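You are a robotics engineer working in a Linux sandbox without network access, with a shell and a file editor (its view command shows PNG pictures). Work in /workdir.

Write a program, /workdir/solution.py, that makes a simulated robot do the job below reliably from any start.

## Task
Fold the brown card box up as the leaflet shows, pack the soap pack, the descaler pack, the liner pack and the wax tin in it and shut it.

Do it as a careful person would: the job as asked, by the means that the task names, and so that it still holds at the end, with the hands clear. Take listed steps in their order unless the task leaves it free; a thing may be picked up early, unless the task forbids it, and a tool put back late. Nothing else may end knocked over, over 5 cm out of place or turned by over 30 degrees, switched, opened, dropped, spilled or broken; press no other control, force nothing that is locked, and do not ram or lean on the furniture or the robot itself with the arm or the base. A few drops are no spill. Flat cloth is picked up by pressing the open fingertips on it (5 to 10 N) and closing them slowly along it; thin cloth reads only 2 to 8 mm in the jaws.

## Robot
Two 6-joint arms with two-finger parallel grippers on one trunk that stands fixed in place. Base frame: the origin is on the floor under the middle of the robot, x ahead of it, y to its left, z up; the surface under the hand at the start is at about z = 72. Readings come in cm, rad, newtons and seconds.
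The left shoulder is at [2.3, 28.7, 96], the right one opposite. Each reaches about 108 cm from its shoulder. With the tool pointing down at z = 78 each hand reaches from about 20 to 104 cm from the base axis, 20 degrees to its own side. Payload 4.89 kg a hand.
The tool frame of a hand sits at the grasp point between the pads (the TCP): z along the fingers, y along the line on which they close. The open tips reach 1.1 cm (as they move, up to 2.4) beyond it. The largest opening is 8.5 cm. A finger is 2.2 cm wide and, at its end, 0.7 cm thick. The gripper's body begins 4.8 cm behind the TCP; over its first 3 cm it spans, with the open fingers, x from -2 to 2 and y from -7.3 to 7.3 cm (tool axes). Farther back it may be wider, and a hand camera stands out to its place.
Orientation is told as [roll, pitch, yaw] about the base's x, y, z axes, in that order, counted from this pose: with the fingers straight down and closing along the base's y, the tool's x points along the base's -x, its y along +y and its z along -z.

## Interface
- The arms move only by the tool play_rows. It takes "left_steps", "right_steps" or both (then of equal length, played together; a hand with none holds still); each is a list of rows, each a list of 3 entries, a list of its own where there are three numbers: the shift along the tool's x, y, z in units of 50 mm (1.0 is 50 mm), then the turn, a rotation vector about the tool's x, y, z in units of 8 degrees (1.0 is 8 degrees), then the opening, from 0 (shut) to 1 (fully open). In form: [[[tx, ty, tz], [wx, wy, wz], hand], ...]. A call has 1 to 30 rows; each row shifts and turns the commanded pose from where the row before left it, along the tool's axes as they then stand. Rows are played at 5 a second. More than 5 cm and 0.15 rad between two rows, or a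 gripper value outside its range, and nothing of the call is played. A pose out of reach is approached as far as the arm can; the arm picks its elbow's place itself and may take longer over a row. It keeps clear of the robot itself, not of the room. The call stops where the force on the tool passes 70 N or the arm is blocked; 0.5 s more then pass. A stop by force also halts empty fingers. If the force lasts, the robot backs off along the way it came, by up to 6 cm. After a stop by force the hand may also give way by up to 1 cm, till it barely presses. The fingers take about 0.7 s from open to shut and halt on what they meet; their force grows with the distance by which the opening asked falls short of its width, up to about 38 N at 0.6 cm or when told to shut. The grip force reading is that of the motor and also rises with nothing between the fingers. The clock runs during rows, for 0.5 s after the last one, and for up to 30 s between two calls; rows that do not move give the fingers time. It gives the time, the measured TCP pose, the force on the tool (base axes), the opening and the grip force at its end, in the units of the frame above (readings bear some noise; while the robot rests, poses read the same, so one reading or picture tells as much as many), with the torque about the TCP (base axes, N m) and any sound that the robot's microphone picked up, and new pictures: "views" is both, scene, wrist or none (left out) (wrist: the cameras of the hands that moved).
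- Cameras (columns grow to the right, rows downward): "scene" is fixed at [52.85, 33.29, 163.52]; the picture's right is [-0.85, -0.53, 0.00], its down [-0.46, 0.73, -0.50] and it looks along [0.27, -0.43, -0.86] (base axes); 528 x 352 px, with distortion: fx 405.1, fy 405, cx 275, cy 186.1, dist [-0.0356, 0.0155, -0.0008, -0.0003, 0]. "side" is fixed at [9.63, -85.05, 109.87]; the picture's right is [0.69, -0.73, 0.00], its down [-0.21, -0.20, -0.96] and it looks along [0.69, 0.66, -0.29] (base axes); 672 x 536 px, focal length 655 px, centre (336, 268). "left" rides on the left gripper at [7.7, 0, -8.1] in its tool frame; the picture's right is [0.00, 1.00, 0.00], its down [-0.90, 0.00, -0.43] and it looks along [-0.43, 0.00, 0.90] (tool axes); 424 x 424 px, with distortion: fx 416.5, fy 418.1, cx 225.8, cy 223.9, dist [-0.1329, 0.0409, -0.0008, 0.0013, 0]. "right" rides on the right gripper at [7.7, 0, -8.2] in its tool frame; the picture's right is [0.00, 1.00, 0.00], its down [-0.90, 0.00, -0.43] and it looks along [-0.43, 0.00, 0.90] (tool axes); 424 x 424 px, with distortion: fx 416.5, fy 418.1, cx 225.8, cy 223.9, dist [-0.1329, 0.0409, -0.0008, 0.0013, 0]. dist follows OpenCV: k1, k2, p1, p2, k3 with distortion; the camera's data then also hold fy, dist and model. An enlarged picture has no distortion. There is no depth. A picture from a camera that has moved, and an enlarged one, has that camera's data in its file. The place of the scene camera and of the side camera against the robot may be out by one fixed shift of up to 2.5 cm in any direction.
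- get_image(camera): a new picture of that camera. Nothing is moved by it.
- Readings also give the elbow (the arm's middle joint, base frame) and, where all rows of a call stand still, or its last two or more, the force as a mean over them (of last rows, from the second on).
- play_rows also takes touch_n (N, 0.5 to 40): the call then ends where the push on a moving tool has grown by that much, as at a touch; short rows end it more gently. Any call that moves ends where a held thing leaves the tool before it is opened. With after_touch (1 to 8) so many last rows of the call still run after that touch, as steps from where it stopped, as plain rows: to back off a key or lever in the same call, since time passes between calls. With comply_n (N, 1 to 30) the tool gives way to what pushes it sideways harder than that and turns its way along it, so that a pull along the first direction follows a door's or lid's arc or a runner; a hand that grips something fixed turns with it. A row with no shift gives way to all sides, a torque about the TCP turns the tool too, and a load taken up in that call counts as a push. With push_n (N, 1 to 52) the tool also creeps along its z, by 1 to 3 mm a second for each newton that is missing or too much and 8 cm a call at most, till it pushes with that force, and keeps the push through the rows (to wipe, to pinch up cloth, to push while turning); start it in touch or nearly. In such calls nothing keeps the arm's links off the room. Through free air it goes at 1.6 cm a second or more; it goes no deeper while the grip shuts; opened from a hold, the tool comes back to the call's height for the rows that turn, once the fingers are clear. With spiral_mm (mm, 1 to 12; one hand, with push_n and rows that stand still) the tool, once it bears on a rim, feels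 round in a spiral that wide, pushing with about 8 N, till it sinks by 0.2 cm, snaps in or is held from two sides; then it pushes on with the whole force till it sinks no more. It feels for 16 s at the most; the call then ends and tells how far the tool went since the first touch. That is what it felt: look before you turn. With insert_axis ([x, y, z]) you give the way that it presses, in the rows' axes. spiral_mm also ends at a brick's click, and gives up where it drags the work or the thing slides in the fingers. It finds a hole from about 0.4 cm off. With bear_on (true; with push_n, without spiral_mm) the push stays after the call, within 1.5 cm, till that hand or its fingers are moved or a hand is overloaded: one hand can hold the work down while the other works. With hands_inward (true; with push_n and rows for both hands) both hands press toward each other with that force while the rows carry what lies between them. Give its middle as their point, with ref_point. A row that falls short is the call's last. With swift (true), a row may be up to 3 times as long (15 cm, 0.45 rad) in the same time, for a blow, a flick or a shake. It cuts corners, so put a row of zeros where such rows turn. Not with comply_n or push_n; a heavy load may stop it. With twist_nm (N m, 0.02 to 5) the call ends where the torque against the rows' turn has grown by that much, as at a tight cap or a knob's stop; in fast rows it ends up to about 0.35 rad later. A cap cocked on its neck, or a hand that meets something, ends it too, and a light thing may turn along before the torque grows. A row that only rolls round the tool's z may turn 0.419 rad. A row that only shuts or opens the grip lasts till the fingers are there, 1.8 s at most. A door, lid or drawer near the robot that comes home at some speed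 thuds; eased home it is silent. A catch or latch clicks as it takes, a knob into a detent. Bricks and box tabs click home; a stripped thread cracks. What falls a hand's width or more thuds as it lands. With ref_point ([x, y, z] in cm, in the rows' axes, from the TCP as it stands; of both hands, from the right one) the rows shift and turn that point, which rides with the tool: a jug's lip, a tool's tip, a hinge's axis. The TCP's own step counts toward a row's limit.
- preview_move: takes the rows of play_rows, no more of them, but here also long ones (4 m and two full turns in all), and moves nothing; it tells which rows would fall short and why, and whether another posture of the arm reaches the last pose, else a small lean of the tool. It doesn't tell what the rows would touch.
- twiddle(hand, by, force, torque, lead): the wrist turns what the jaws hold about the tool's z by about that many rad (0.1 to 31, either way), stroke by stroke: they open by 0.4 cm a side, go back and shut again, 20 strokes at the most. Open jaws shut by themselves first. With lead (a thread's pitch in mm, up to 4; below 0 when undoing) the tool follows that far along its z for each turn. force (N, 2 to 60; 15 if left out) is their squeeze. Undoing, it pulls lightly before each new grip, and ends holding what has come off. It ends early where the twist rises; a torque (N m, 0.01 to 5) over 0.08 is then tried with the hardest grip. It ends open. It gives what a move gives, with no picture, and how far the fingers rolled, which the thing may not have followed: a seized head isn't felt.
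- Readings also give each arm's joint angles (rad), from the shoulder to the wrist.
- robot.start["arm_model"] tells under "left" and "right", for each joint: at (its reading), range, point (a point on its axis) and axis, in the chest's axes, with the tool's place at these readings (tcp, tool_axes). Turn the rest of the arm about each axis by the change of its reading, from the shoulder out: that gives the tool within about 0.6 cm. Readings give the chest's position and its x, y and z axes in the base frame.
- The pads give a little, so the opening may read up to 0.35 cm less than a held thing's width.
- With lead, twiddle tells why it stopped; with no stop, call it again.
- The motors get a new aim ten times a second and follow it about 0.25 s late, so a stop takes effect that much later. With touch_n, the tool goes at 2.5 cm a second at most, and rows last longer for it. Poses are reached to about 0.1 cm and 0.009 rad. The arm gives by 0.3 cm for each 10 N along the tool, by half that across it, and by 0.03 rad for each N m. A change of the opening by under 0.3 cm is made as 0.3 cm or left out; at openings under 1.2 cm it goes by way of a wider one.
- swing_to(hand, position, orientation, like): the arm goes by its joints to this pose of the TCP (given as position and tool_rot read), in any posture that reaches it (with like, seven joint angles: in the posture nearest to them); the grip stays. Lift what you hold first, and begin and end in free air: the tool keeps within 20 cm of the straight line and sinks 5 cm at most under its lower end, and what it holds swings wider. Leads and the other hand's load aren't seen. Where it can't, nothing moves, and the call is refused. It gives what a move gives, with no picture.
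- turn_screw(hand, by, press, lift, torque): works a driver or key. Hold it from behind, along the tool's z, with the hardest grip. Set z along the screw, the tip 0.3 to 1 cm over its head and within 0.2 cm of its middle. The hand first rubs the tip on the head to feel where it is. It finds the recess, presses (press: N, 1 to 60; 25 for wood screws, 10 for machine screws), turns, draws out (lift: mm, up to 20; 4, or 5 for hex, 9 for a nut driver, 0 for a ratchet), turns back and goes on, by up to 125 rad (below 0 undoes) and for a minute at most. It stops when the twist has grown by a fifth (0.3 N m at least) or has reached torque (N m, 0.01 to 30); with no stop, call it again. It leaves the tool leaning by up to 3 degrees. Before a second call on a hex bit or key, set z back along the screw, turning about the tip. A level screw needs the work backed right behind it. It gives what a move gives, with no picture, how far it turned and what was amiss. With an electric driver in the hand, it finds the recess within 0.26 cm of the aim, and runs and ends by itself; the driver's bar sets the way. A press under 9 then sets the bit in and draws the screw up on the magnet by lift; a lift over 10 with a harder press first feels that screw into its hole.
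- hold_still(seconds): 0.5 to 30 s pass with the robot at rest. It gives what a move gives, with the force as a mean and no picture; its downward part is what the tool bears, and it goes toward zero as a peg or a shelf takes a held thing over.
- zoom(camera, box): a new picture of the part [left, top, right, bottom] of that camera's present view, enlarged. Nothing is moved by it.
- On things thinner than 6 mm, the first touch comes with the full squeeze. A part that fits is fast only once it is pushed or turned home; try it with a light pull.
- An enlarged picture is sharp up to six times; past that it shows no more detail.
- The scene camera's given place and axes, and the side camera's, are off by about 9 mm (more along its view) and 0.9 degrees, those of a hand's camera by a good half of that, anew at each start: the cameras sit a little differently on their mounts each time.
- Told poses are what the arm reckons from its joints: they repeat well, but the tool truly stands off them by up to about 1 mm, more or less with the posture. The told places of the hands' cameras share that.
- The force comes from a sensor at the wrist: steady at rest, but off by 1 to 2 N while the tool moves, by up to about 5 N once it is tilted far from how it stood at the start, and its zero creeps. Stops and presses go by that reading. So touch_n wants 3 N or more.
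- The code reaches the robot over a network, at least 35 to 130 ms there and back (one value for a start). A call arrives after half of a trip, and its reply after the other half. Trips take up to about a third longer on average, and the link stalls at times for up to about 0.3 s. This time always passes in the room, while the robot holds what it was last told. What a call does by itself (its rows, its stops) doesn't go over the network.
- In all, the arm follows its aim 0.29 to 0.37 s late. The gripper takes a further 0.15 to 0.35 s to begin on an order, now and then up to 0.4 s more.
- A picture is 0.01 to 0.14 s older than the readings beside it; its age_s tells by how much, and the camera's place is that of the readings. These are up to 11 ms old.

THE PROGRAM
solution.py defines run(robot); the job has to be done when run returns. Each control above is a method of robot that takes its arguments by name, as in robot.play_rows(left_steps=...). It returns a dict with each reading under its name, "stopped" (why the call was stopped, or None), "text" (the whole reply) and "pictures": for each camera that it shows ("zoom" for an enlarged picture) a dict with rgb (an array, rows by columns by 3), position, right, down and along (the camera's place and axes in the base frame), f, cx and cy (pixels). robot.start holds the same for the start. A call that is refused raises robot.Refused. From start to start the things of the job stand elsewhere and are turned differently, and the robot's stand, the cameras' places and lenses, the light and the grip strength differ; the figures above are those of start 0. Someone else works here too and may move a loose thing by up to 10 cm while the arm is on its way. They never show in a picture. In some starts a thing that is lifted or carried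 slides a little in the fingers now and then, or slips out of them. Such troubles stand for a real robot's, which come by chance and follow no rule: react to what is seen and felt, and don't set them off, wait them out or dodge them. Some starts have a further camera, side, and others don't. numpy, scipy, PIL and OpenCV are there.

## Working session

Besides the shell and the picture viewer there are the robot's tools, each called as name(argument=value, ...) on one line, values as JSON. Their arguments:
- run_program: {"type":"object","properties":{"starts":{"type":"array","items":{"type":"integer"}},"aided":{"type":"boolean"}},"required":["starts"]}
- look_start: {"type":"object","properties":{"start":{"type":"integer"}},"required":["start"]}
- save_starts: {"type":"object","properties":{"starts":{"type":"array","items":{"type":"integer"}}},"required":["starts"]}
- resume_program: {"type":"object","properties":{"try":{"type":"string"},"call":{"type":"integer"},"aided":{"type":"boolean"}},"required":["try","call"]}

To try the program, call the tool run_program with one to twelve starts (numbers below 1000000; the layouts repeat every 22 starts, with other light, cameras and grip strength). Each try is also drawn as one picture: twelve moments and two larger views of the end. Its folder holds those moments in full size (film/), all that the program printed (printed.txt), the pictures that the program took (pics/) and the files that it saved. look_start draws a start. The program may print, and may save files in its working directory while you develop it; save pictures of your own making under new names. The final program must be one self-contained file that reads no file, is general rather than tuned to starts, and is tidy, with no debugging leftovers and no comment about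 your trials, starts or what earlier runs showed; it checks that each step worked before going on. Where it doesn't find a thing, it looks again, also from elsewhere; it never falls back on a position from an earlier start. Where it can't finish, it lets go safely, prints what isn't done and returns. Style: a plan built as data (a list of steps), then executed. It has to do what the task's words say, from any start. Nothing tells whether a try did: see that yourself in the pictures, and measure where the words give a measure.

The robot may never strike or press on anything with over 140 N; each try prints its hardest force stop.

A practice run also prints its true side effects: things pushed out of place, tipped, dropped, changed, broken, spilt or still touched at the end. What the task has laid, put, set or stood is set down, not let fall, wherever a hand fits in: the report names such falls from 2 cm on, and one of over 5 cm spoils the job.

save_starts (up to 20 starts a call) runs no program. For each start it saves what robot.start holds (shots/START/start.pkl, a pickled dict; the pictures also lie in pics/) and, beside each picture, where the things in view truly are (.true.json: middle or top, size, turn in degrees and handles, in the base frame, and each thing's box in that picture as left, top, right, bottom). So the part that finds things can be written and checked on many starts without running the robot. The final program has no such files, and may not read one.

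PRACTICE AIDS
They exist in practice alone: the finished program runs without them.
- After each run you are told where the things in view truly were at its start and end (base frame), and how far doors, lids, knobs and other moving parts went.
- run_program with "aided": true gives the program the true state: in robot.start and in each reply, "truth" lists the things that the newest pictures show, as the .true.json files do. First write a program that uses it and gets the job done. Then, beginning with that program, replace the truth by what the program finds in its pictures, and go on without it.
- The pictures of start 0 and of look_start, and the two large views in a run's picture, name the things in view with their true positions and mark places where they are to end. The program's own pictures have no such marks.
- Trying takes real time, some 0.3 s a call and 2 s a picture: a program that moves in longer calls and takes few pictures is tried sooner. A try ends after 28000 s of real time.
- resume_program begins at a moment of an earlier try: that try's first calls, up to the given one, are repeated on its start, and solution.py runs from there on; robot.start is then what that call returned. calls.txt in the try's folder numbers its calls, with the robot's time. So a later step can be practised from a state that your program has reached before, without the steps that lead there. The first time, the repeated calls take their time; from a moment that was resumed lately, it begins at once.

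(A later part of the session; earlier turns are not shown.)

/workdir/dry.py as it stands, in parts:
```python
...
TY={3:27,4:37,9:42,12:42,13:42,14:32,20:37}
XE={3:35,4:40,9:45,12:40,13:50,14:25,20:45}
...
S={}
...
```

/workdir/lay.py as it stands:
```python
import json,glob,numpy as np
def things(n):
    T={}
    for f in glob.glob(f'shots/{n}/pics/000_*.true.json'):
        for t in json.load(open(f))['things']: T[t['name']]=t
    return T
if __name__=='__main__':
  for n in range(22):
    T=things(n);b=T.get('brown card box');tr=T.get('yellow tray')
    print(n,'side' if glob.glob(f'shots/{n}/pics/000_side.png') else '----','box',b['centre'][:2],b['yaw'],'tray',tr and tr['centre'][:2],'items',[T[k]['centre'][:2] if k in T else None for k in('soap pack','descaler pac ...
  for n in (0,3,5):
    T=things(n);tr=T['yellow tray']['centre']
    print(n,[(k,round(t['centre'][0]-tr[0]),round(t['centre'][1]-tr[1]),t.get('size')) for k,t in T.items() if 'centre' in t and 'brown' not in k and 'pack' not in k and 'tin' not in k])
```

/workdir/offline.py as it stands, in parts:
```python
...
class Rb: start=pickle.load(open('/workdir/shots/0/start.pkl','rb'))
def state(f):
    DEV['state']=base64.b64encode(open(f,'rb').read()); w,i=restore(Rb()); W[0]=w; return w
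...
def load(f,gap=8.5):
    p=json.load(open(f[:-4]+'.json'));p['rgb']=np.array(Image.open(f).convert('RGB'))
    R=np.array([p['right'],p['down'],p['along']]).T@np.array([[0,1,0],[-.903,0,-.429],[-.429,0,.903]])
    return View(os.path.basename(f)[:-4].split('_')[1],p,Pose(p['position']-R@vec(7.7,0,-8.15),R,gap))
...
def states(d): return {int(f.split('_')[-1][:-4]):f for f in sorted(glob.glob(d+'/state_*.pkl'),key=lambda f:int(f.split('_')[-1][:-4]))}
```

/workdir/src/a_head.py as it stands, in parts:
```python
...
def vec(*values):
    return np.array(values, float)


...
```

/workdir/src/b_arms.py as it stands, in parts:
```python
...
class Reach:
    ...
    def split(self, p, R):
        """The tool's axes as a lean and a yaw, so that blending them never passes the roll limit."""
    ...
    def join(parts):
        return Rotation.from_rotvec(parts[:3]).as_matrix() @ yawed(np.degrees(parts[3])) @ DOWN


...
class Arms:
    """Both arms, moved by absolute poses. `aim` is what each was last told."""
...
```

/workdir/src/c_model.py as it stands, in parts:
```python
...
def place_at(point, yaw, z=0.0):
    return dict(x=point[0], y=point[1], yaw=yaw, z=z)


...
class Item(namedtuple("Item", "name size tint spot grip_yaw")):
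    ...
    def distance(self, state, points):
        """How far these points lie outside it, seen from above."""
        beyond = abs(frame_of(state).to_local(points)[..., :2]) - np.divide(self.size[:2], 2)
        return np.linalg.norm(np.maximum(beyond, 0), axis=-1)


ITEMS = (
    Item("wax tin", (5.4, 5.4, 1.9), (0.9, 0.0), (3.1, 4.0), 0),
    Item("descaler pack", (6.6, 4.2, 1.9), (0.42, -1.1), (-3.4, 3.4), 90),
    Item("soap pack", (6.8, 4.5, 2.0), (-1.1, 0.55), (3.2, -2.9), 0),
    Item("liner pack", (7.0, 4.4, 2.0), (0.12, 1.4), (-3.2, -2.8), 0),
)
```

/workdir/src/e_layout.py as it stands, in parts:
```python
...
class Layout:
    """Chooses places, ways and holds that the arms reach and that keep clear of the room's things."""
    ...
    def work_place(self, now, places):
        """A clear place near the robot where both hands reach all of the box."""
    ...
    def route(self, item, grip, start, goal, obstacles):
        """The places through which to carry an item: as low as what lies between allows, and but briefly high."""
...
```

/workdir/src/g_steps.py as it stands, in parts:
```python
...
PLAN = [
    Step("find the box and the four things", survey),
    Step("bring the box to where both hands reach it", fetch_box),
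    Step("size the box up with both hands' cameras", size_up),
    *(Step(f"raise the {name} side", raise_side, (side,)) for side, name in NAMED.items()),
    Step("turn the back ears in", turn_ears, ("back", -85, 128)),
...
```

```bash
cd /workdir; cat dry.py; echo -----; cat dev.py; echo -----; cat offline.py; echo ----; cat b.py; ls runs | tail -30
```

```text
"""kinematic dry run of the plan on the 22 layouts"""
import sys,time
exec(open('/workdir/offline.py').read())
import lay
TY={3:27,4:37,9:42,12:42,13:42,14:32,20:37}
XE={3:35,4:40,9:45,12:40,13:50,14:25,20:45}
class FakeRoom(Room):
    def __init__(s,xe,ty):
        g=table_grid(1.0);s.corner=g[0,0,:2];s.edge=xe;x,y=g[...,0],g[...,1]
        ob=(x<20)|(x>xe+80)|((y>ty-11)&(x>xe+4)&(x<xe+25))|((y>ty-7)&(x>xe+4)&(x<xe+40))|((x>xe+60)&(y>ty-47)&(y<ty-3))|((y<ty-102)&(x>xe+25))|(y<-78)
        tall=(x<20)|(np.hypot(x-xe-33.4,y-ty+2.3)<2)|((x>xe+60)&(y>ty-47)&(y<ty-3))|(y<-82)|(y>58)
        e=ndimage.distance_transform_edt
        s.distance=np.array([e(~ob),e(~ob)]+[e(~tall)]*4+[x*0+50])
S={}
def move(self,ways,step=3.,carrying=False,**o):
    rows=self.rows({h:ways.get(h,[]) for h in HANDS},step);n=len(rows['left'])-1
    S['t']+=n*.22+.8
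    m=min(self.reach[h].margin(rows[h]) for h in ways)
    B=[[self.reach[h].balls(q) for h,q in zip(HANDS,pair)] for pair in zip(*rows.values())]
    ap=min(room_between(*b) for b in B)
    w=W[0];low=9
    if w.layout:
        for b in B:
            for mid,r in b:
                z=mid[:,2]-r-TABLE; k=(z<22)&(mid[:,0]>w.layout.room.edge+3)
                rod=np.hypot(*(mid[:,:2]-S['rod']).T)-r-1.5
                if k.any(): low=min(low,np.min(np.where(z<6,w.layout.room.clearance(mid*(1,1,0))-r,rod)[k]))
    import inspect
    where='/'.join(f'{f.function}' for f in inspect.stack()[1:5] if f.function not in('go','carry_out','<module>','travel'))
    for k,v in (('m',m),('ap',ap),('room',low)):
        if v<S['lim'][k]: S['bad'].append(f'{k}={v:.1f} {where}')
    self.aim.update({h:rows[h][-1] for h in HANDS});return False
Arms.move=move;Arms.settle=lambda *a:None
Arms.force=lambda s,h:np.zeros(3)
Arms.gap=lambda s,h:.3
_req=require
def require(c,t):
    if 'no hand' in t or 'free' in t: _req(c,t)
Work.look=lambda s,*h:[]
def trk(s,v,e,calibrate=()): s.box.update(e);return True
Work.track=trk;Work.confirm=lambda *a:None
Work.fit_item=lambda s,i,st,h,**k:(st,1)
Eyes.find_item=lambda s,i,v:W[0].places[i]
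def hold(self,hand,point,axes,force,lookout=None):
    touch=self.frame.tip(point+UP*(1.1*abs(axes[2,0])+.65*abs(axes[2,1])),axes)
    self.arms.travel({hand:raised(touch,1.2),other(hand):lookout or self.lookout(other(hand),touch)});self.arms.go(hand,touch,STILL,step=.15)
Work.hold=hold
_dn=drag_nearer
def drag_nearer(w):
    g=w.layout.drag(w.frame,w.loose);_dn(w);w.box.update(x=g.origin[0],y=g.origin[1]);S['bad'].append('drag')
def take(self,it,ch):
    r=_take(self,it,ch);g=r and self.load[1]
    S['log'].append(f'{it.name[:2]}{g.hand[0]}{np.degrees(np.arccos(-g.axes[2,2])):.0f}' if r else it.name[:2]+'X');return r
Work.take=take;Work.locate=_locate
if __name__=='__main__':
  for n in map(int,sys.argv[1:]) if sys.argv[1:] else range(22):
    TT=lay.things(n);b=TT['brown card box'];tr=TT.get('yellow tray');t0=time.time()
    xe,ty=(tr['centre'][0]-14.6,tr['centre'][1]) if tr else (TT['lift rod']['centre'][0]-33.4,TT['lift rod']['centre'][1]+2.3) if 'lift rod' in TT else (XE[n],TY[n])
    Rb.start=pickle.load(open(f'/workdir/shots/{n}/start.pkl','rb'))
    w=W[0]=Work(Rb());S.update(t=0,bad=[],log=[],lim=dict(m=.5,ap=1.5,room=.5),rod=vec(xe+33,ty-2.3))
    w.box.update(x=b['centre'][0],y=b['centre'][1],yaw=b['yaw'])
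    w.places={it:dict(x=TT[it.name]['centre'][0],y=TT[it.name]['centre'][1],yaw=TT[it.name]['yaw']) for it in ITEMS}
    w.scan();w.circle('right');w.layout=Layout(w.arms.reach,FakeRoom(xe,ty));w.home=w.layout.work_place(w.frame,w.places)
    try:
        for st in PLAN[1:]: st.action(w,*st.arguments)
    except Trouble as e: S['bad'].append(f'TROUBLE {st.title}: {e}')
    skip=('raise_side',) if n else ()
    print(n,f'xe={xe:.0f}',w.home.origin[:2],f't={S["t"]:.0f}',' '.join(S['log']),f'cpu={time.time()-t0:.0f}',[x for x in dict.fromkeys(S['bad']) if not(x.startswith('ap') and x.split()[1] in skip)],flush=True)
-----


# ======== dev hooks
import pickle, base64, time as _time, traceback
np.set_printoptions(suppress=True, precision=2, linewidth=220)
T = {}; N = [0]; W = [None]
def short(n): return n.replace('brown card box ', '').replace('lid wing', 'wing').replace('lid flap', 'flap')
def ini(n): return ''.join(w[0] for w in n.split()) if ' ' in n else n
def log(*a):
    with open('log.txt', 'a') as f: print(*a, file=f)
def both(*a): print(*a); log(*a)
_call = Arms.call
def call(self, name, **k):
    if DEV.get('film') and name == 'play_rows' and DEV['cur'] in DEV['film']: k['views'] = 'wrist'
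    N[0] += 1
    r = _call(self, name, **k)
    for t in r.get('truth') or []: T[short(t['name'])] = t
    if name == 'get_image': log(N[0], 'image', k)
    else:
        w = W[0]; X = w.frame if w and 'x' in w.box else Frame(0, 0, 0); o = f'{N[0]} t={r["time"]:.0f} {len(k.get("left_steps") or k.get("right_steps") or [])}rows'
        for h in HANDS:
            p = self.pose(h)
            if p.p[2] < TABLE + 24: o += f' |{h[0]} {X.to_local(p.p + p.R[:, 2] * tip_reach(p.gap)).round(2)} F{(self.force(h) @ X.axes).round().astype(int)} g={self.gap(h)}/{r[h + "_gripper_force"]:.0f}'
        if r.get('truth'):
            new = {n: t['now'] for n, t in T.items() if 'now' in t}; old = DEV.get('old', {}); DEV['old'] = new
            o += ' ' + ' '.join(f'{ini(n)}={a:.0f}' for n, a in sorted(new.items()) if abs(a - old.get(n, 0)) > .9)
        extra = [l for l in r['text'].split('\n') if not l.startswith(('left', 'right', 'time', 'chest'))]
        log(o, extra or '')
    return r
Arms.call = call
_fit = Eyes.fit
def fit(self, shape, state, spread, *a, **k):
    s, q = _fit(self, shape, state, spread, *a, **k)
    log('   fit', getattr(getattr(shape, '__self__', None), 'name', 'box'), f'{q:.2f}', {ini(n): round(float(s[n] - state[n]), 2) for n in spread})
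    return s, q
Eyes.fit = fit
def report(w, tag=''):
    b = T.get('brown card box')
    if not b or 'x' not in w.box: return
    o = f'  [{N[0]}] {tag} err=({w.box["x"] - b["centre"][0]:.2f},{w.box["y"] - b["centre"][1]:.2f},{wrap(w.box["yaw"] - b["yaw"]):.1f})'
    seen = DEV.setdefault('seen', {})
    for n in PANELS:
        if n in T and 'now' in T[n]:
            if abs(T[n]['now'] - seen.get(n, (0, 0))[0]) > 2.5 or abs(w.box[n] - seen.get(n, (0, 0))[1]) > 5:
                seen[n] = T[n]['now'], w.box[n]; o += f' {ini(n)}={T[n]["now"]:.0f}/{w.box[n]:.0f}'
    both(o)
_track = Work.track
def track(self, *a, **k):
    r = _track(self, *a, **k); report(self, 'seen' if r else 'LOST'); return r
Work.track = track
def item_err(w, it):
    t, p = T.get(it.name), w.places.get(it)
    return t and p and f'{it.name[:4]} err={vec(p["x"] - t["centre"][0], p["y"] - t["centre"][1], 0 if it.round else wrap(p["yaw"] - t["yaw"], 0, 180)).round(1)} at {w.frame.to_local(t["centre"]).round(1)}'
_locate = Work.locate
def locate(self, it, h):
    _locate(self, it, h); both(f'  [{N[0]}] located', item_err(self, it))
Work.locate = locate
_take = Work.take
def take(self, it, choose):
    r = _take(self, it, choose); g = r and self.load[1]
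    both(f'  [{N[0]}] take', item_err(self, it), g and f'{g.hand} tilt {np.degrees(np.arccos(-g.axes[2, 2])):.0f} w {g.width}'); return r
Work.take = take
def dump(w, index):
    room = w.layout and w.layout.room
    d = dict(index=index, n=N[0], box=w.box, places={i.name: p for i, p in w.places.items()}, packed=[i.name for i in w.packed], mount=w.eyes.mount, table=w.eyes.table,
             room=room and (room.corner, room.edge, np.float16(room.distance)), home=w.home and (*w.home.origin[:2], w.home.yaw), aim={h: tuple(p) for h, p in w.arms.aim.items()},
             zero=w.arms.zero, model=DEV['model'], T=T, extra={k: v for k, v in vars(w).items() if isinstance(v, (int, float, str, bool))})
    pickle.dump(d, open(f'state_{N[0]}.pkl', 'wb'))
def restore(robot):
    d = pickle.loads(base64.b64decode(DEV['state'])); robot.start = {**robot.start, **d['model']}; DEV['model'] = d['model']
    w = Work(robot); by = {i.name: i for i in ITEMS}; T.update(d['T']); N[0] = d['n']
    w.box, w.places, w.packed = d['box'], {by[n]: p for n, p in d['places'].items()}, [by[n] for n in d['packed']]
    w.eyes.mount, w.eyes.table = d['mount'], d['table']; w.arms.aim = {h: Pose(*p) for h, p in d['aim'].items()}; w.arms.zero = d['zero']
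    vars(w).update(d['extra'])
    if d['room']:
        room = Room.__new__(Room); room.corner, room.edge, room.distance = d['room'][0], d['room'][1], np.float64(d['room'][2])
        w.layout, w.home = Layout(w.arms.reach, room), Frame(*d['home'])
    return w, d['index']
_carry = carry_out
def carry_out(work, step):
    DEV['cur'] = step.title; dump(work, PLAN.index(step)); t = _time.time()
    log('==', step.title); print(f'[{N[0]}] {step.title[:28]}')
    return _carry(work, step)
_run = run
def run(robot):
    global TRIES
    TRIES = DEV.get('tries', TRIES); t0 = _time.time()
    if DEV.get('state'): w, first = restore(robot)
    else:
        DEV['model'] = {k: robot.start[k] for k in ('arm_model', 'chest position')}; w, first = Work(robot), 0
        for t in robot.start.get('truth') or []: T[short(t['name'])] = t
    W[0] = w
    if DEV.get('hook'): globals()[DEV['hook']](w); return
    for step in PLAN[first:DEV.get('until')]:
        if not carry_out(w, step): print('GAVE UP'); break
        if step.action is survey: report(w, 'survey'); both('  home', w.home.origin[:2], 'edge', w.layout.room.edge, *[item_err(w, i) for i in ITEMS])
    dump(w, PLAN.index(step) + 1); print('end', N[0], 'calls', round(_time.time() - t0), 's', 'sim', w.arms.reading['time'])
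-----
import sys,glob,pickle,base64,os
src=''.join(open(f).read() for f in sorted(glob.glob('/workdir/src/*.py')))
exec(src); DEV={}; exec(open('/workdir/dev.py').read())
def log(*a): pass
class Rb: start=pickle.load(open('/workdir/shots/0/start.pkl','rb'))
def state(f):
    DEV['state']=base64.b64encode(open(f,'rb').read()); w,i=restore(Rb()); W[0]=w; return w
import json,re
from PIL import Image
def load(f,gap=8.5):
    p=json.load(open(f[:-4]+'.json'));p['rgb']=np.array(Image.open(f).convert('RGB'))
    R=np.array([p['right'],p['down'],p['along']]).T@np.array([[0,1,0],[-.903,0,-.429],[-.429,0,.903]])
    return View(os.path.basename(f)[:-4].split('_')[1],p,Pose(p['position']-R@vec(7.7,0,-8.15),R,gap))
def pics(d):
    """call number -> picture file"""
    fs=[f for f in sorted(glob.glob(d+'/pics/*.png')) if '/000_' not in f]
    ns=[int(l.split()[0]) for l in open(d+'/log.txt') if re.match(r'\d+ image',l)]
    assert len(fs)==len(ns),(len(fs),len(ns)); return dict(zip(ns,fs))
def states(d): return {int(f.split('_')[-1][:-4]):f for f in sorted(glob.glob(d+'/state_*.pkl'),key=lambda f:int(f.split('_')[-1][:-4]))}
----
#!/usr/bin/env python3
"""b.py final | b.py [key=value ...]  (state=runs/NNN_startS/state_K.pkl until=N tries=N film=title,.. extra=file.py hook=name)"""
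import sys, glob, base64
src = ''.join(open(f).read() for f in sorted(glob.glob('/workdir/src/*.py')))
if sys.argv[1:] != ['final']:
    D = dict(a.split('=', 1) for a in sys.argv[1:])
    for k in ('until', 'tries'):
        if k in D: D[k] = int(D[k])
    if 'state' in D: D['state'] = base64.b64encode(open(D['state'], 'rb').read()).decode()
    if 'film' in D: D['film'] = D['film'].split(',')
    src += f'\nDEV = {D!r}\n' + open('/workdir/dev.py').read()
    if 'extra' in D: src += open(D['extra']).read()
open('/workdir/solution.py', 'w').write(src)
compile(src, 'solution.py', 'exec')
032_start5
033_start5
034_start5
035_start5
036_start5
037_start5
038_start5
039_start5
040_start5
041_start5
042_start5
042_start8
043_start14
043_start17
043_start2
043_start7
044_start2
044_start5
045_start0
045_start1
045_start14
045_start15
045_start17
045_start2
045_start20
045_start3
045_start5
045_start7
045_start8
045_start9
```

```bash
cd /workdir; python3 - <<'E'
s=open('dry.py').read()
s=s.replace("Work.fit_item=lambda s,i,st,h,**k:(st,1)\nEyes.find_item=lambda s,i,v:W[0].places[i]",
"Eyes.fit_item=lambda s,i,st,*a,**k:(st,1)\nEyes.find_item=lambda s,i,v,b:W[0].places[i]\nWork.holding=lambda s:True\nArms.pose_real=Arms.pose\ndef _pose(s,h): return s.aim[h] if hasattr(s,'zero') else s.pose_real(h)\nArms.pose=_pose\n"
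"_route=Layout.route\ndef route(s,item,grip,a,b,ob):\n    t=time.time();r=_route(s,item,grip,a,b,ob);P=np.array([(p['x'],p['y'],p['z']) for p in r]);d=np.linalg.norm(np.diff(P[:,:2],axis=0),axis=1);hi=np.maximum(P[1:,2],P[:-1,2])\n    S['log'].append(f'[L{d.sum():.0f} hi{d[hi>4.5].sum():.0f} z{P[:,2].max():.1f} {time.time()-t:.0f}s]');return r\nLayout.route=route")
s=s.replace("w.places={it:dict(x=TT[it.name]['centre'][0],y=TT[it.name]['centre'][1],yaw=TT[it.name]['yaw']) for it in ITEMS}","w.places={it:place_at(TT[it.name]['centre'],TT[it.name]['yaw']) for it in ITEMS}")
open('dry.py','w').write(s)
E
(timeout 560 python3 dry.py 0 1 2 3 4 5 6 7 8 9 10 > /tmp/d1.txt 2>&1 &  timeout 560 python3 dry.py 11 12 13 14 15 16 17 18 19 20 21 > /tmp/d2.txt 2>&1; wait); cat /tmp/d1.txt /tmp/d2.txt
```

```text
0 xe=40 [55.7 -4. ] t=887 lil0 [L8 hi0 z1.2 0s] wal0 [L45 hi22 z12.0 1s] del0 [L27 hi12 z6.0 1s] sor20 [L20 hi0 z1.2 0s] sor0 [L35 hi13 z6.0 1s] lil0 [L23 hi13 z6.0 1s] cpu=11 ['ap=0.4 raise_side']
1 xe=50 [ 65.7 -12. ] t=946 wal0 [L9 hi0 z1.2 0s] del0 [L11 hi0 z1.2 0s] del0 [L3 hi0 z1.2 0s] wal0 [L34 hi16 z5.8 1s] del0 [L32 hi13 z5.8 1s] sol0 [L43 hi12 z5.8 1s] lil20 [L4 hi0 z1.2 0s] lil0 [L27 hi13 z6.0 1s] cpu=11 ['drag']
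2 xe=50 [ 65.7 -12. ] t=926 wal20 [L17 hi0 z2.7 0s] wal0 [L55 hi22 z12.0 1s] del0 [L34 hi13 z5.8 1s] sol32 [L9 hi0 z1.2 0s] sol0 [L40 hi18 z12.0 1s] lir20 [L10 hi0 z1.2 0s] lir0 [L21 hi12 z6.0 1s] cpu=10 ['room=-4.3 take/take/pack', 'room=-4.3 carry/put/pack', 'room=-1.8 take/take/pack', 'room=-1.8 carry/put/pack']
3 xe=40 [55.7 -4. ] t=936 del0 [L20 hi0 z1.2 0s] sol0 [L25 hi0 z1.2 0s] lil0 [L36 hi21 z12.0 1s] war20 [L12 hi0 z1.2 0s] war0 [L31 hi16 z6.0 1s] del0 [L30 hi11 z6.0 1s] sol0 [L33 hi12 z5.8 1s] lil0 [L51 hi31 z12.0 1s] cpu=13 []
4 xe=40 [55.7 -4. ] t=910 sol0 [L18 hi0 z1.2 0s] lil0 [L13 hi0 z1.2 0s] wal0 [L28 hi15 z6.0 1s] der32 [L15 hi0 z1.2 0s] del0 [L22 hi12 z6.0 1s] sol0 [L36 hi12 z5.8 1s] lil0 [L36 hi12 z6.0 1s] cpu=10 []
5 xe=40 [55.7 -4. ] t=856 wal0 [L5 hi0 z1.2 0s] wal0 [L36 hi16 z5.8 1s] del0 [L55 hi13 z5.8 2s] sol0 [L38 hi12 z5.8 1s] lil0 [L46 hi11 z6.0 1s] cpu=10 []
6 xe=35 [55.2 -4. ] t=866 lil0 [L10 hi0 z1.2 0s] wal0 [L47 hi16 z6.0 1s] del0 [L38 hi13 z5.8 1s] sol0 [L30 hi13 z5.8 1s] lil0 [L26 hi12 z6.0 1s] cpu=10 []
7 xe=55 [70.7 -8. ] t=908 del0 [L4 hi0 z1.2 0s] war32 [L19 hi0 z1.2 0s] war0 [L34 hi16 z6.0 1s] del0 [L33 hi13 z5.8 1s] sol0 [L31 hi13 z5.8 1s] lil42 [L17 hi0 z1.2 0s] lil0 [L36 hi12 z5.8 1s] cpu=9 []
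8 xe=50 [ 65.7 -12. ] t=867 wal32 [L21 hi0 z1.2 0s] war0 [L29 hi16 z6.0 1s] del0 [L47 hi13 z5.8 1s] sol0 [L34 hi13 z5.8 1s] lil0 [L34 hi13 z6.0 1s] cpu=9 []
9 xe=35 [53.8 -2. ] t=870 lil0 [L16 hi0 z1.2 0s] wal0 [L38 hi16 z6.0 1s] del0 [L46 hi13 z5.8 1s] sol0 [L31 hi13 z5.8 1s] lil0 [L28 hi12 z6.0 1s] cpu=11 []
10 xe=40 [55.7 -4. ] t=909 wal0 [L9 hi0 z1.2 0s] del0 [L5 hi0 z1.2 0s] sol0 [L22 hi0 z1.2 0s] wal0 [L35 hi16 z6.0 1s] del0 [L44 hi12 z6.0 1s] sol0 [L25 hi12 z5.8 1s] lil0 [L36 hi11 z6.0 1s] cpu=10 []
11 xe=45 [ 60.7 -14. ] t=867 wal20 [L13 hi0 z1.2 0s] wal0 [L56 hi27 z12.0 1s] del0 [L44 hi11 z6.0 1s] sol0 [L39 hi13 z5.8 1s] lil0 [L37 hi12 z6.0 1s] cpu=9 ['room=0.3 carry/put/set_aside', 'room=0.3 put/set_aside/pack', 'room=0.3 let_go/put/set_aside', 'room=-2.3 take/take/pack', 'room=-2.3 carry/put/pack']
12 xe=40 [55.8 -4. ] t=882 wal0 [L13 hi0 z1.2 0s] sol0 [L17 hi0 z1.2 0s] wal0 [L36 hi16 z5.8 1s] del0 [L46 hi12 z6.0 1s] sol0 [L40 hi13 z6.0 1s] lil0 [L27 hi12 z6.0 1s] cpu=10 []
13 xe=50 [ 65.7 -12. ] t=886 lil0 [L6 hi0 z1.2 0s] wal32 [L24 hi0 z2.7 1s] wal0 [L53 hi18 z5.8 1s] del0 [L29 hi13 z6.0 1s] sol0 [L50 hi15 z6.0 1s] lil0 [L24 hi13 z6.0 1s] cpu=9 []
14 xe=25 [57.2 -8. ] t=937 wal0 [L32 hi0 z1.2 0s] del0 [L49 hi0 z1.2 1s] sor0 [L9 hi0 z1.2 0s] lil0 [L38 hi0 z1.2 0s] wal0 [L23 hi13 z6.0 1s] del0 [L28 hi14 z6.0 1s] sor0 [L31 hi13 z5.8 1s] lil0 [L32 hi13 z5.8 1s] cpu=11 ['room=-1.9 hold/raise_side', 'room=-1.9 raise_edge/raise_side', 'room=-1.8 raise_edge/raise_side', 'room=-1.6 raise_edge/raise_side', 'room=-1.4 raise_edge/raise_side', 'room=-1.9 raise_side', 'room=-1.9 watch/raise_side', 'room=-0.4 raise_edge/crease_inner_wall', 'room=-0.3 raise_edge/crease_inner_wall', 'room=-0.2 raise_edge/crease_inner_wall', 'room=0.0 raise_edge/crease_inner_wall', 'room=0.2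 raise_edge/crease_inner_wall', 'room=0.5 raise_edge/crease_inner_wall', 'room=-0.5 roll_front_wall', 'room=0.3 roll_front_wall']
15 xe=30 [54.7 -2. ] t=889 wal0 [L14 hi0 z1.2 0s] sol0 [L40 hi0 z1.2 0s] wal0 [L36 hi16 z5.8 1s] del0 [L35 hi19 z12.0 1s] sol0 [L45 hi12 z6.0 1s] lil0 [L30 hi12 z6.0 1s] cpu=10 ['room=0.2 put/set_aside/clear_way', 'room=0.2 let_go/put/set_aside', 'room=0.2 take/take/pack', 'room=0.2 carry/put/pack']
16 xe=45 [ 60.7 -14. ] t=882 sol0 [L18 hi0 z1.2 0s] war20 [L10 hi0 z1.2 0s] war0 [L31 hi17 z6.0 1s] del0 [L40 hi13 z6.0 1s] sol0 [L29 hi13 z5.8 1s] lil0 [L36 hi12 z6.0 1s] cpu=9 []
17 xe=50 [ 65.7 -12. ] t=915 wal0 [L13 hi3 z12.0 0s] der0 [L45 hi0 z1.2 0s] wal0 [L36 hi20 z12.0 1s] der0 [L48 hi11 z6.0 1s] sol32 [L13 hi0 z1.2 0s] sor0 [L27 hi12 z6.0 1s] lir0 [L19 hi11 z6.0 1s] cpu=11 ['room=-0.5 put/set_aside/clear_way', 'room=-0.5 let_go/put/set_aside', 'room=-0.5 take/take/pack', 'room=-0.5 carry/put/pack']
18 xe=45 [ 60.7 -14. ] t=908 sol0 [L17 hi0 z1.2 0s] lil20 [L11 hi0 z1.2 0s] wal0 [L42 hi18 z5.8 1s] del20 [L4 hi0 z1.2 0s] del0 [L44 hi12 z6.0 1s] sol0 [L28 hi13 z5.8 1s] lil0 [L31 hi11 z6.0 1s] cpu=9 []
19 xe=40 [ 57.2 -10. ] t=928 del0 [L26 hi0 z1.2 0s] sol0 [L5 hi3 z12.0 1s] lil0 [L38 hi22 z12.0 1s] war0 [L32 hi16 z6.0 1s] der0 [L24 hi12 z6.0 1s] sor0 [L31 hi13 z5.8 1s] lil0 [L45 hi32 z12.0 1s] cpu=12 ['room=-0.4 put/set_aside/clear_way', 'room=-0.4 let_go/put/set_aside', 'room=-0.5 carry/put/pack']
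20 xe=50 [ 65.7 -12. ] t=887 lil0 [L18 hi0 z1.2 0s] wal0 [L41 hi16 z5.8 1s] del32 [L16 hi0 z1.2 0s] del0 [L39 hi16 z12.0 1s] sol0 [L36 hi13 z5.8 1s] lil0 [L25 hi12 z6.0 1s] cpu=9 ['room=0.0 take/take/pack', 'room=0.0 carry/put/pack', 'room=-1.8 take/take/pack', 'room=-1.8 carry/put/pack']
21 xe=40 [ 57.2 -10. ] t=890 del0 [L17 hi0 z1.2 0s] sol0 [L23 hi3 z12.0 1s] war0 [L36 hi15 z5.8 1s] der0 [L28 hi11 z6.0 1s] sor0 [L31 hi13 z5.8 1s] lir0 [L28 hi11 z6.0 1s] cpu=11 ['room=-0.4 put/set_aside/clear_way', 'room=-0.4 let_go/put/set_aside']
```

```bash
cd /workdir; cat lay.py; ls runs/045_start2 | head -40
```

```text
import json,glob,numpy as np
def things(n):
    T={}
    for f in glob.glob(f'shots/{n}/pics/000_*.true.json'):
        for t in json.load(open(f))['things']: T[t['name']]=t
    return T
if __name__=='__main__':
  for n in range(22):
    T=things(n);b=T.get('brown card box');tr=T.get('yellow tray')
    print(n,'side' if glob.glob(f'shots/{n}/pics/000_side.png') else '----','box',b['centre'][:2],b['yaw'],'tray',tr and tr['centre'][:2],'items',[T[k]['centre'][:2] if k in T else None for k in('soap pack','descaler pack','liner pack','wax tin')])
  for n in (0,3,5):
    T=things(n);tr=T['yellow tray']['centre']
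    print(n,[(k,round(t['centre'][0]-tr[0]),round(t['centre'][1]-tr[1]),t.get('size')) for k,t in T.items() if 'centre' in t and 'brown' not in k and 'pack' not in k and 'tin' not in k])
calls.txt
film
film.png
log.txt
pics
printed.txt
solution.py
state_0.pkl
state_102.pkl
state_114.pkl
state_129.pkl
state_152.pkl
state_164.pkl
state_18.pkl
state_183.pkl
state_198.pkl
state_212.pkl
state_226.pkl
state_252.pkl
state_65.pkl
state_76.pkl
state_90.pkl
```

```bash
cd /workdir; cat > dry2.py <<'E'
"""dry run with the real rooms of earlier runs"""
import sys
args=sys.argv[1:];sys.argv=sys.argv[:1];__name__='x'
exec(open('/workdir/dry.py').read())
_mv=Arms.move
for a in args:
    d=glob.glob(f'/workdir/runs/{a}')[0];sts=states(d);k=list(sts)[1];n=int(d.split('start')[-1]);t0=time.time()
    Rb.start=pickle.load(open(f'/workdir/shots/{n%22}/start.pkl','rb'))
    w=state(sts[k]);TT=lay.things(n%22);tr=TT.get('yellow tray')
    xe,ty=(tr['centre'][0]-14.6,tr['centre'][1]) if tr else (TT['lift rod']['centre'][0]-33.4,TT['lift rod']['centre'][1]+2.3) if 'lift rod' in TT else (XE[n%22],TY[n%22])
    S.update(t=0,bad=[],log=[],lim=dict(m=.5,ap=1.5,room=.5),rod=vec(xe+33,ty-2.3))
    w.places={i:{**p,'z':p.get('z',0)} for i,p in w.places.items()}
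    w.home=w.layout.work_place(w.frame,w.places)
    try:
        for st in PLAN[1:]: st.action(w,*st.arguments)
    except Trouble as e: S['bad'].append(f'TROUBLE {st.title}: {e}')
    print(n,f'xe={xe:.0f}/{w.layout.room.edge:.1f}',w.home.origin[:2],f't={S["t"]:.0f}',' '.join(S['log']),f'cpu={time.time()-t0:.0f}',[x for x in dict.fromkeys(S['bad']) if not(x.startswith('ap') and x.split()[1]=='raise_side')],flush=True)
E
(timeout 560 python3 dry2.py 045_start{0,1,2,3,5,7} > /tmp/d1.txt 2>&1 &  timeout 560 python3 dry2.py 045_start{8,9,14,15,17,20} > /tmp/d2.txt 2>&1; wait); cat /tmp/d1.txt /tmp/d2.txt
```

```text
0 xe=40/39.7 [ 58.4 -22. ] t=843 wal0 [L54 hi27 z12.0 1s] der0 [L50 hi12 z6.0 1s] sor20 [L20 hi0 z1.2 0s] sol0 [L31 hi13 z5.8 1s] lir0 [L36 hi13 z5.8 1s] cpu=9 []
1 xe=50/49.7 [ 65.4 -16. ] t=904 wal0 [L7 hi0 z1.2 0s] del0 [L8 hi0 z1.2 0s] wal0 [L35 hi15 z5.8 1s] del0 [L32 hi13 z5.8 1s] sol0 [L47 hi27 z12.0 1s] lil20 [L4 hi0 z1.2 0s] lil0 [L30 hi13 z6.0 1s] cpu=10 ['drag', 'ap=1.4 raise_edge/make_handle/fetch_box', 'ap=1.0 raise_edge/make_handle/fetch_box', 'ap=1.5 raise_edge/make_handle/fetch_box', 'ap=1.3 make_handle/fetch_box']
2 xe=50/49.7 [ 65.4 -16. ] t=905 war20 [L35 hi0 z1.2 0s] war0 [L37 hi17 z5.8 1s] del0 [L36 hi28 z12.0 1s] sol20 [L14 hi14 z12.0 1s] sol0 [L30 hi19 z12.0 1s] lir20 [L10 hi0 z1.2 0s] lir0 [L20 hi12 z6.0 1s] cpu=10 ['room=-0.8 take/take/set_aside', 'room=-0.8 carry/put/set_aside']
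3 xe=40/39.7 [ 58.4 -22. ] t=857 sol0 [L10 hi0 z1.2 0s] war20 [L12 hi0 z1.2 0s] war0 [L30 hi18 z6.0 1s] der0 [L41 hi13 z5.8 1s] sol0 [L27 hi13 z5.8 1s] lil0 [L27 hi11 z6.0 1s] cpu=9 []
5 xe=40/39.7 [55.4 -4. ] t=830 wal0 [L5 hi0 z1.2 0s] wal0 [L33 hi18 z5.8 1s] del0 [L64 hi25 z12.0 2s] sol0 [L38 hi12 z5.8 1s] lil0 [L46 hi11 z6.0 1s] cpu=10 []
7 xe=55/55.7 [ 71.4 -10. ] t=875 war32 [L45 hi0 z2.7 1s] wal0 [L41 hi35 z12.0 1s] del0 [L33 hi25 z12.0 1s] sol0 [L27 hi25 z12.0 1s] lil32 [L19 hi4 z12.0 1s] lil0 [L23 hi21 z12.0 1s] cpu=9 []
8 xe=50/49.7 [ 65.4 -16. ] t=849 wal32 [L22 hi0 z2.7 1s] wal0 [L36 hi17 z5.8 1s] del0 [L50 hi29 z12.0 1s] sol0 [L37 hi13 z5.8 1s] lil0 [L39 hi19 z12.0 1s] cpu=9 []
9 xe=35/35.7 [ 57.4 -10. ] t=846 lil0 [L9 hi0 z1.2 0s] wal0 [L40 hi19 z6.0 1s] del0 [L53 hi32 z12.0 2s] sol0 [L36 hi17 z12.0 1s] lil0 [L28 hi12 z6.0 1s] cpu=10 []
14 xe=25/25.7 [ 57.9 -22. ] t=880 wal0 [L24 hi0 z1.2 0s] del0 [L9 hi0 z1.2 0s] lil0 [L30 hi0 z1.2 0s] wal0 [L36 hi12 z6.0 1s] del0 [L31 hi13 z6.0 1s] sor0 [L28 hi13 z5.8 1s] lil0 [L31 hi13 z6.0 1s] cpu=9 []
15 xe=30/29.7 [ 57.4 -20. ] t=840 sol0 [L20 hi0 z1.2 0s] wal0 [L37 hi18 z5.8 1s] del0 [L55 hi16 z12.0 1s] sor0 [L27 hi13 z6.0 1s] lil0 [L37 hi11 z6.0 1s] cpu=9 ['room=-1.0 shut_lid']
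17 xe=50/50.7 [ 66.4 -14. ] t=883 war0 [L8 hi0 z1.2 0s] der0 [L47 hi0 z1.2 0s] war0 [L31 hi18 z5.8 1s] der0 [L49 hi12 z6.0 1s] sor20 [L17 hi0 z1.2 0s] sol0 [L33 hi25 z12.0 1s] lir0 [L20 hi11 z6.0 1s] cpu=9 ['room=-2.3 take/take/pack', 'room=-2.3 carry/put/pack']
20 xe=50/49.7 [ 65.4 -16. ] t=865 lir0 [L14 hi0 z1.2 0s] wal0 [L44 hi32 z12.0 1s] del32 [L24 hi15 z12.0 1s] der0 [L21 hi12 z6.0 1s] sol0 [L33 hi17 z12.0 1s] lir0 [L25 hi13 z5.8 1s] cpu=9 ['room=-0.0 take/take/pack', 'room=-0.0 carry/put/pack']
```

```bash
cd /workdir; cat > /tmp/t1.py <<'E'
import sys
sys.argv=sys.argv[:1];__name__='x'
exec(open('/workdir/dry.py').read())
import matplotlib; matplotlib.use('Agg'); import matplotlib.pyplot as plt
fig,ax=plt.subplots(3,4,figsize=(18,11))
for r,n in enumerate((7,2,20)):
    d=f'/workdir/runs/045_start{n}';sts=states(d);w=state(sts[list(sts)[1]])
    for c,l in enumerate((0,1,2,4)):
        D=w.layout.room.distance[l]
        ax[r,c].imshow(np.minimum(D,8).T,origin='lower',extent=(15,125,-85,65));ax[r,c].set_title(f'{n} layer {l}')
plt.tight_layout();plt.savefig('/workdir/v/rooms.png',dpi=70)
E
python3 /tmp/t1.py 2>&1 | tail -3
```

```text
    import matplotlib; matplotlib.use('Agg'); import matplotlib.pyplot as plt
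    ^^^^^^^^^^^^^^^^^
ModuleNotFoundError: No module named 'matplotlib'
```

```bash
cd /workdir; cat > /tmp/t1.py <<'E'
import sys
sys.argv=sys.argv[:1];__name__='x'
exec(open('/workdir/dry.py').read())
rows=[]
for r,n in enumerate((7,2,20)):
    d=f'/workdir/runs/045_start{n}';sts=states(d);w=state(sts[list(sts)[1]]);row=[]
    for c,l in enumerate((0,1,2,4)):
        D=w.layout.room.distance[l]
        im=cv2.resize(np.uint8(np.minimum(D,8)/8*200+55*(D>0))[::-1,::-1],None,fx=2.4,fy=2.4,interpolation=cv2.INTER_NEAREST)
        row.append(np.pad(im,3,constant_values=128))
    rows.append(np.hstack(row))
cv2.imwrite('/workdir/v/rooms.png',np.vstack(rows))
E
python3 /tmp/t1.py 2>&1 | tail -3
```

```text
(no output)
```

View /workdir/v/rooms.png

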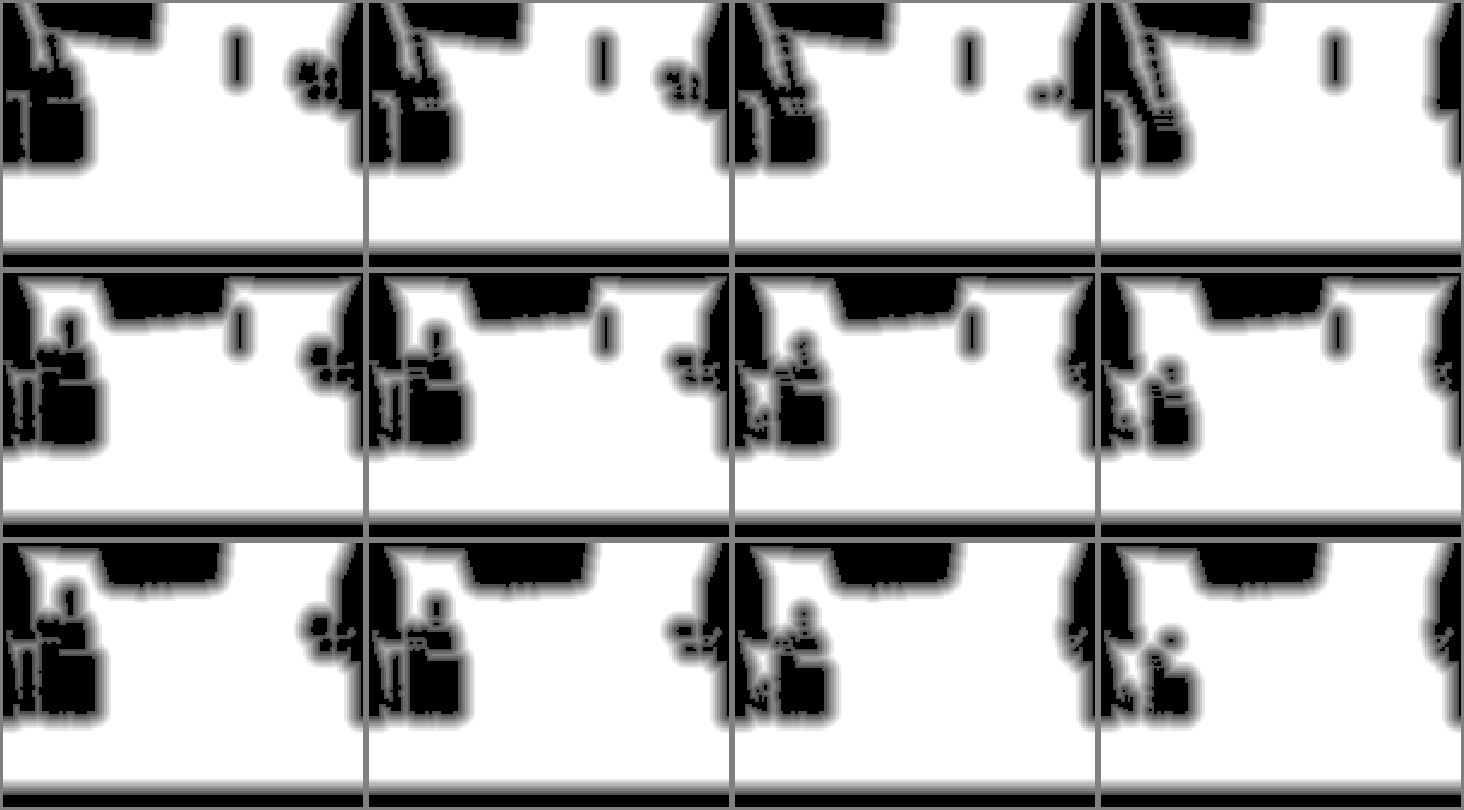

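```bash
cd /workdir; python3 lay.py | tail -3
```

```text
20 side box [77.1, -26.8] -133.0 tray None items [[84.8, 3.9], [100.7, 4.4], [71.0, -2.1], [84.5, 17.6]]
21 side box [61.6, -32.6] 84.0 tray [54.6, 27.0] items [[75.6, -8.1], [68.2, 4.9], [87.9, -9.6], [86.1, -19.4]]
0 [('lift rod', 19, -2, [1.2, 1.2, 20.0]), ('yellow tray', 0, 0, [19.0, 20.5, 2.8])]Traceback (most recent call last):
  File "/workdir/lay.py", line 12, in <module>
    T=things(n);tr=T['yellow tray']['centre']
                   ~^^^^^^^^^^^^^^^
KeyError: 'yellow tray'
```

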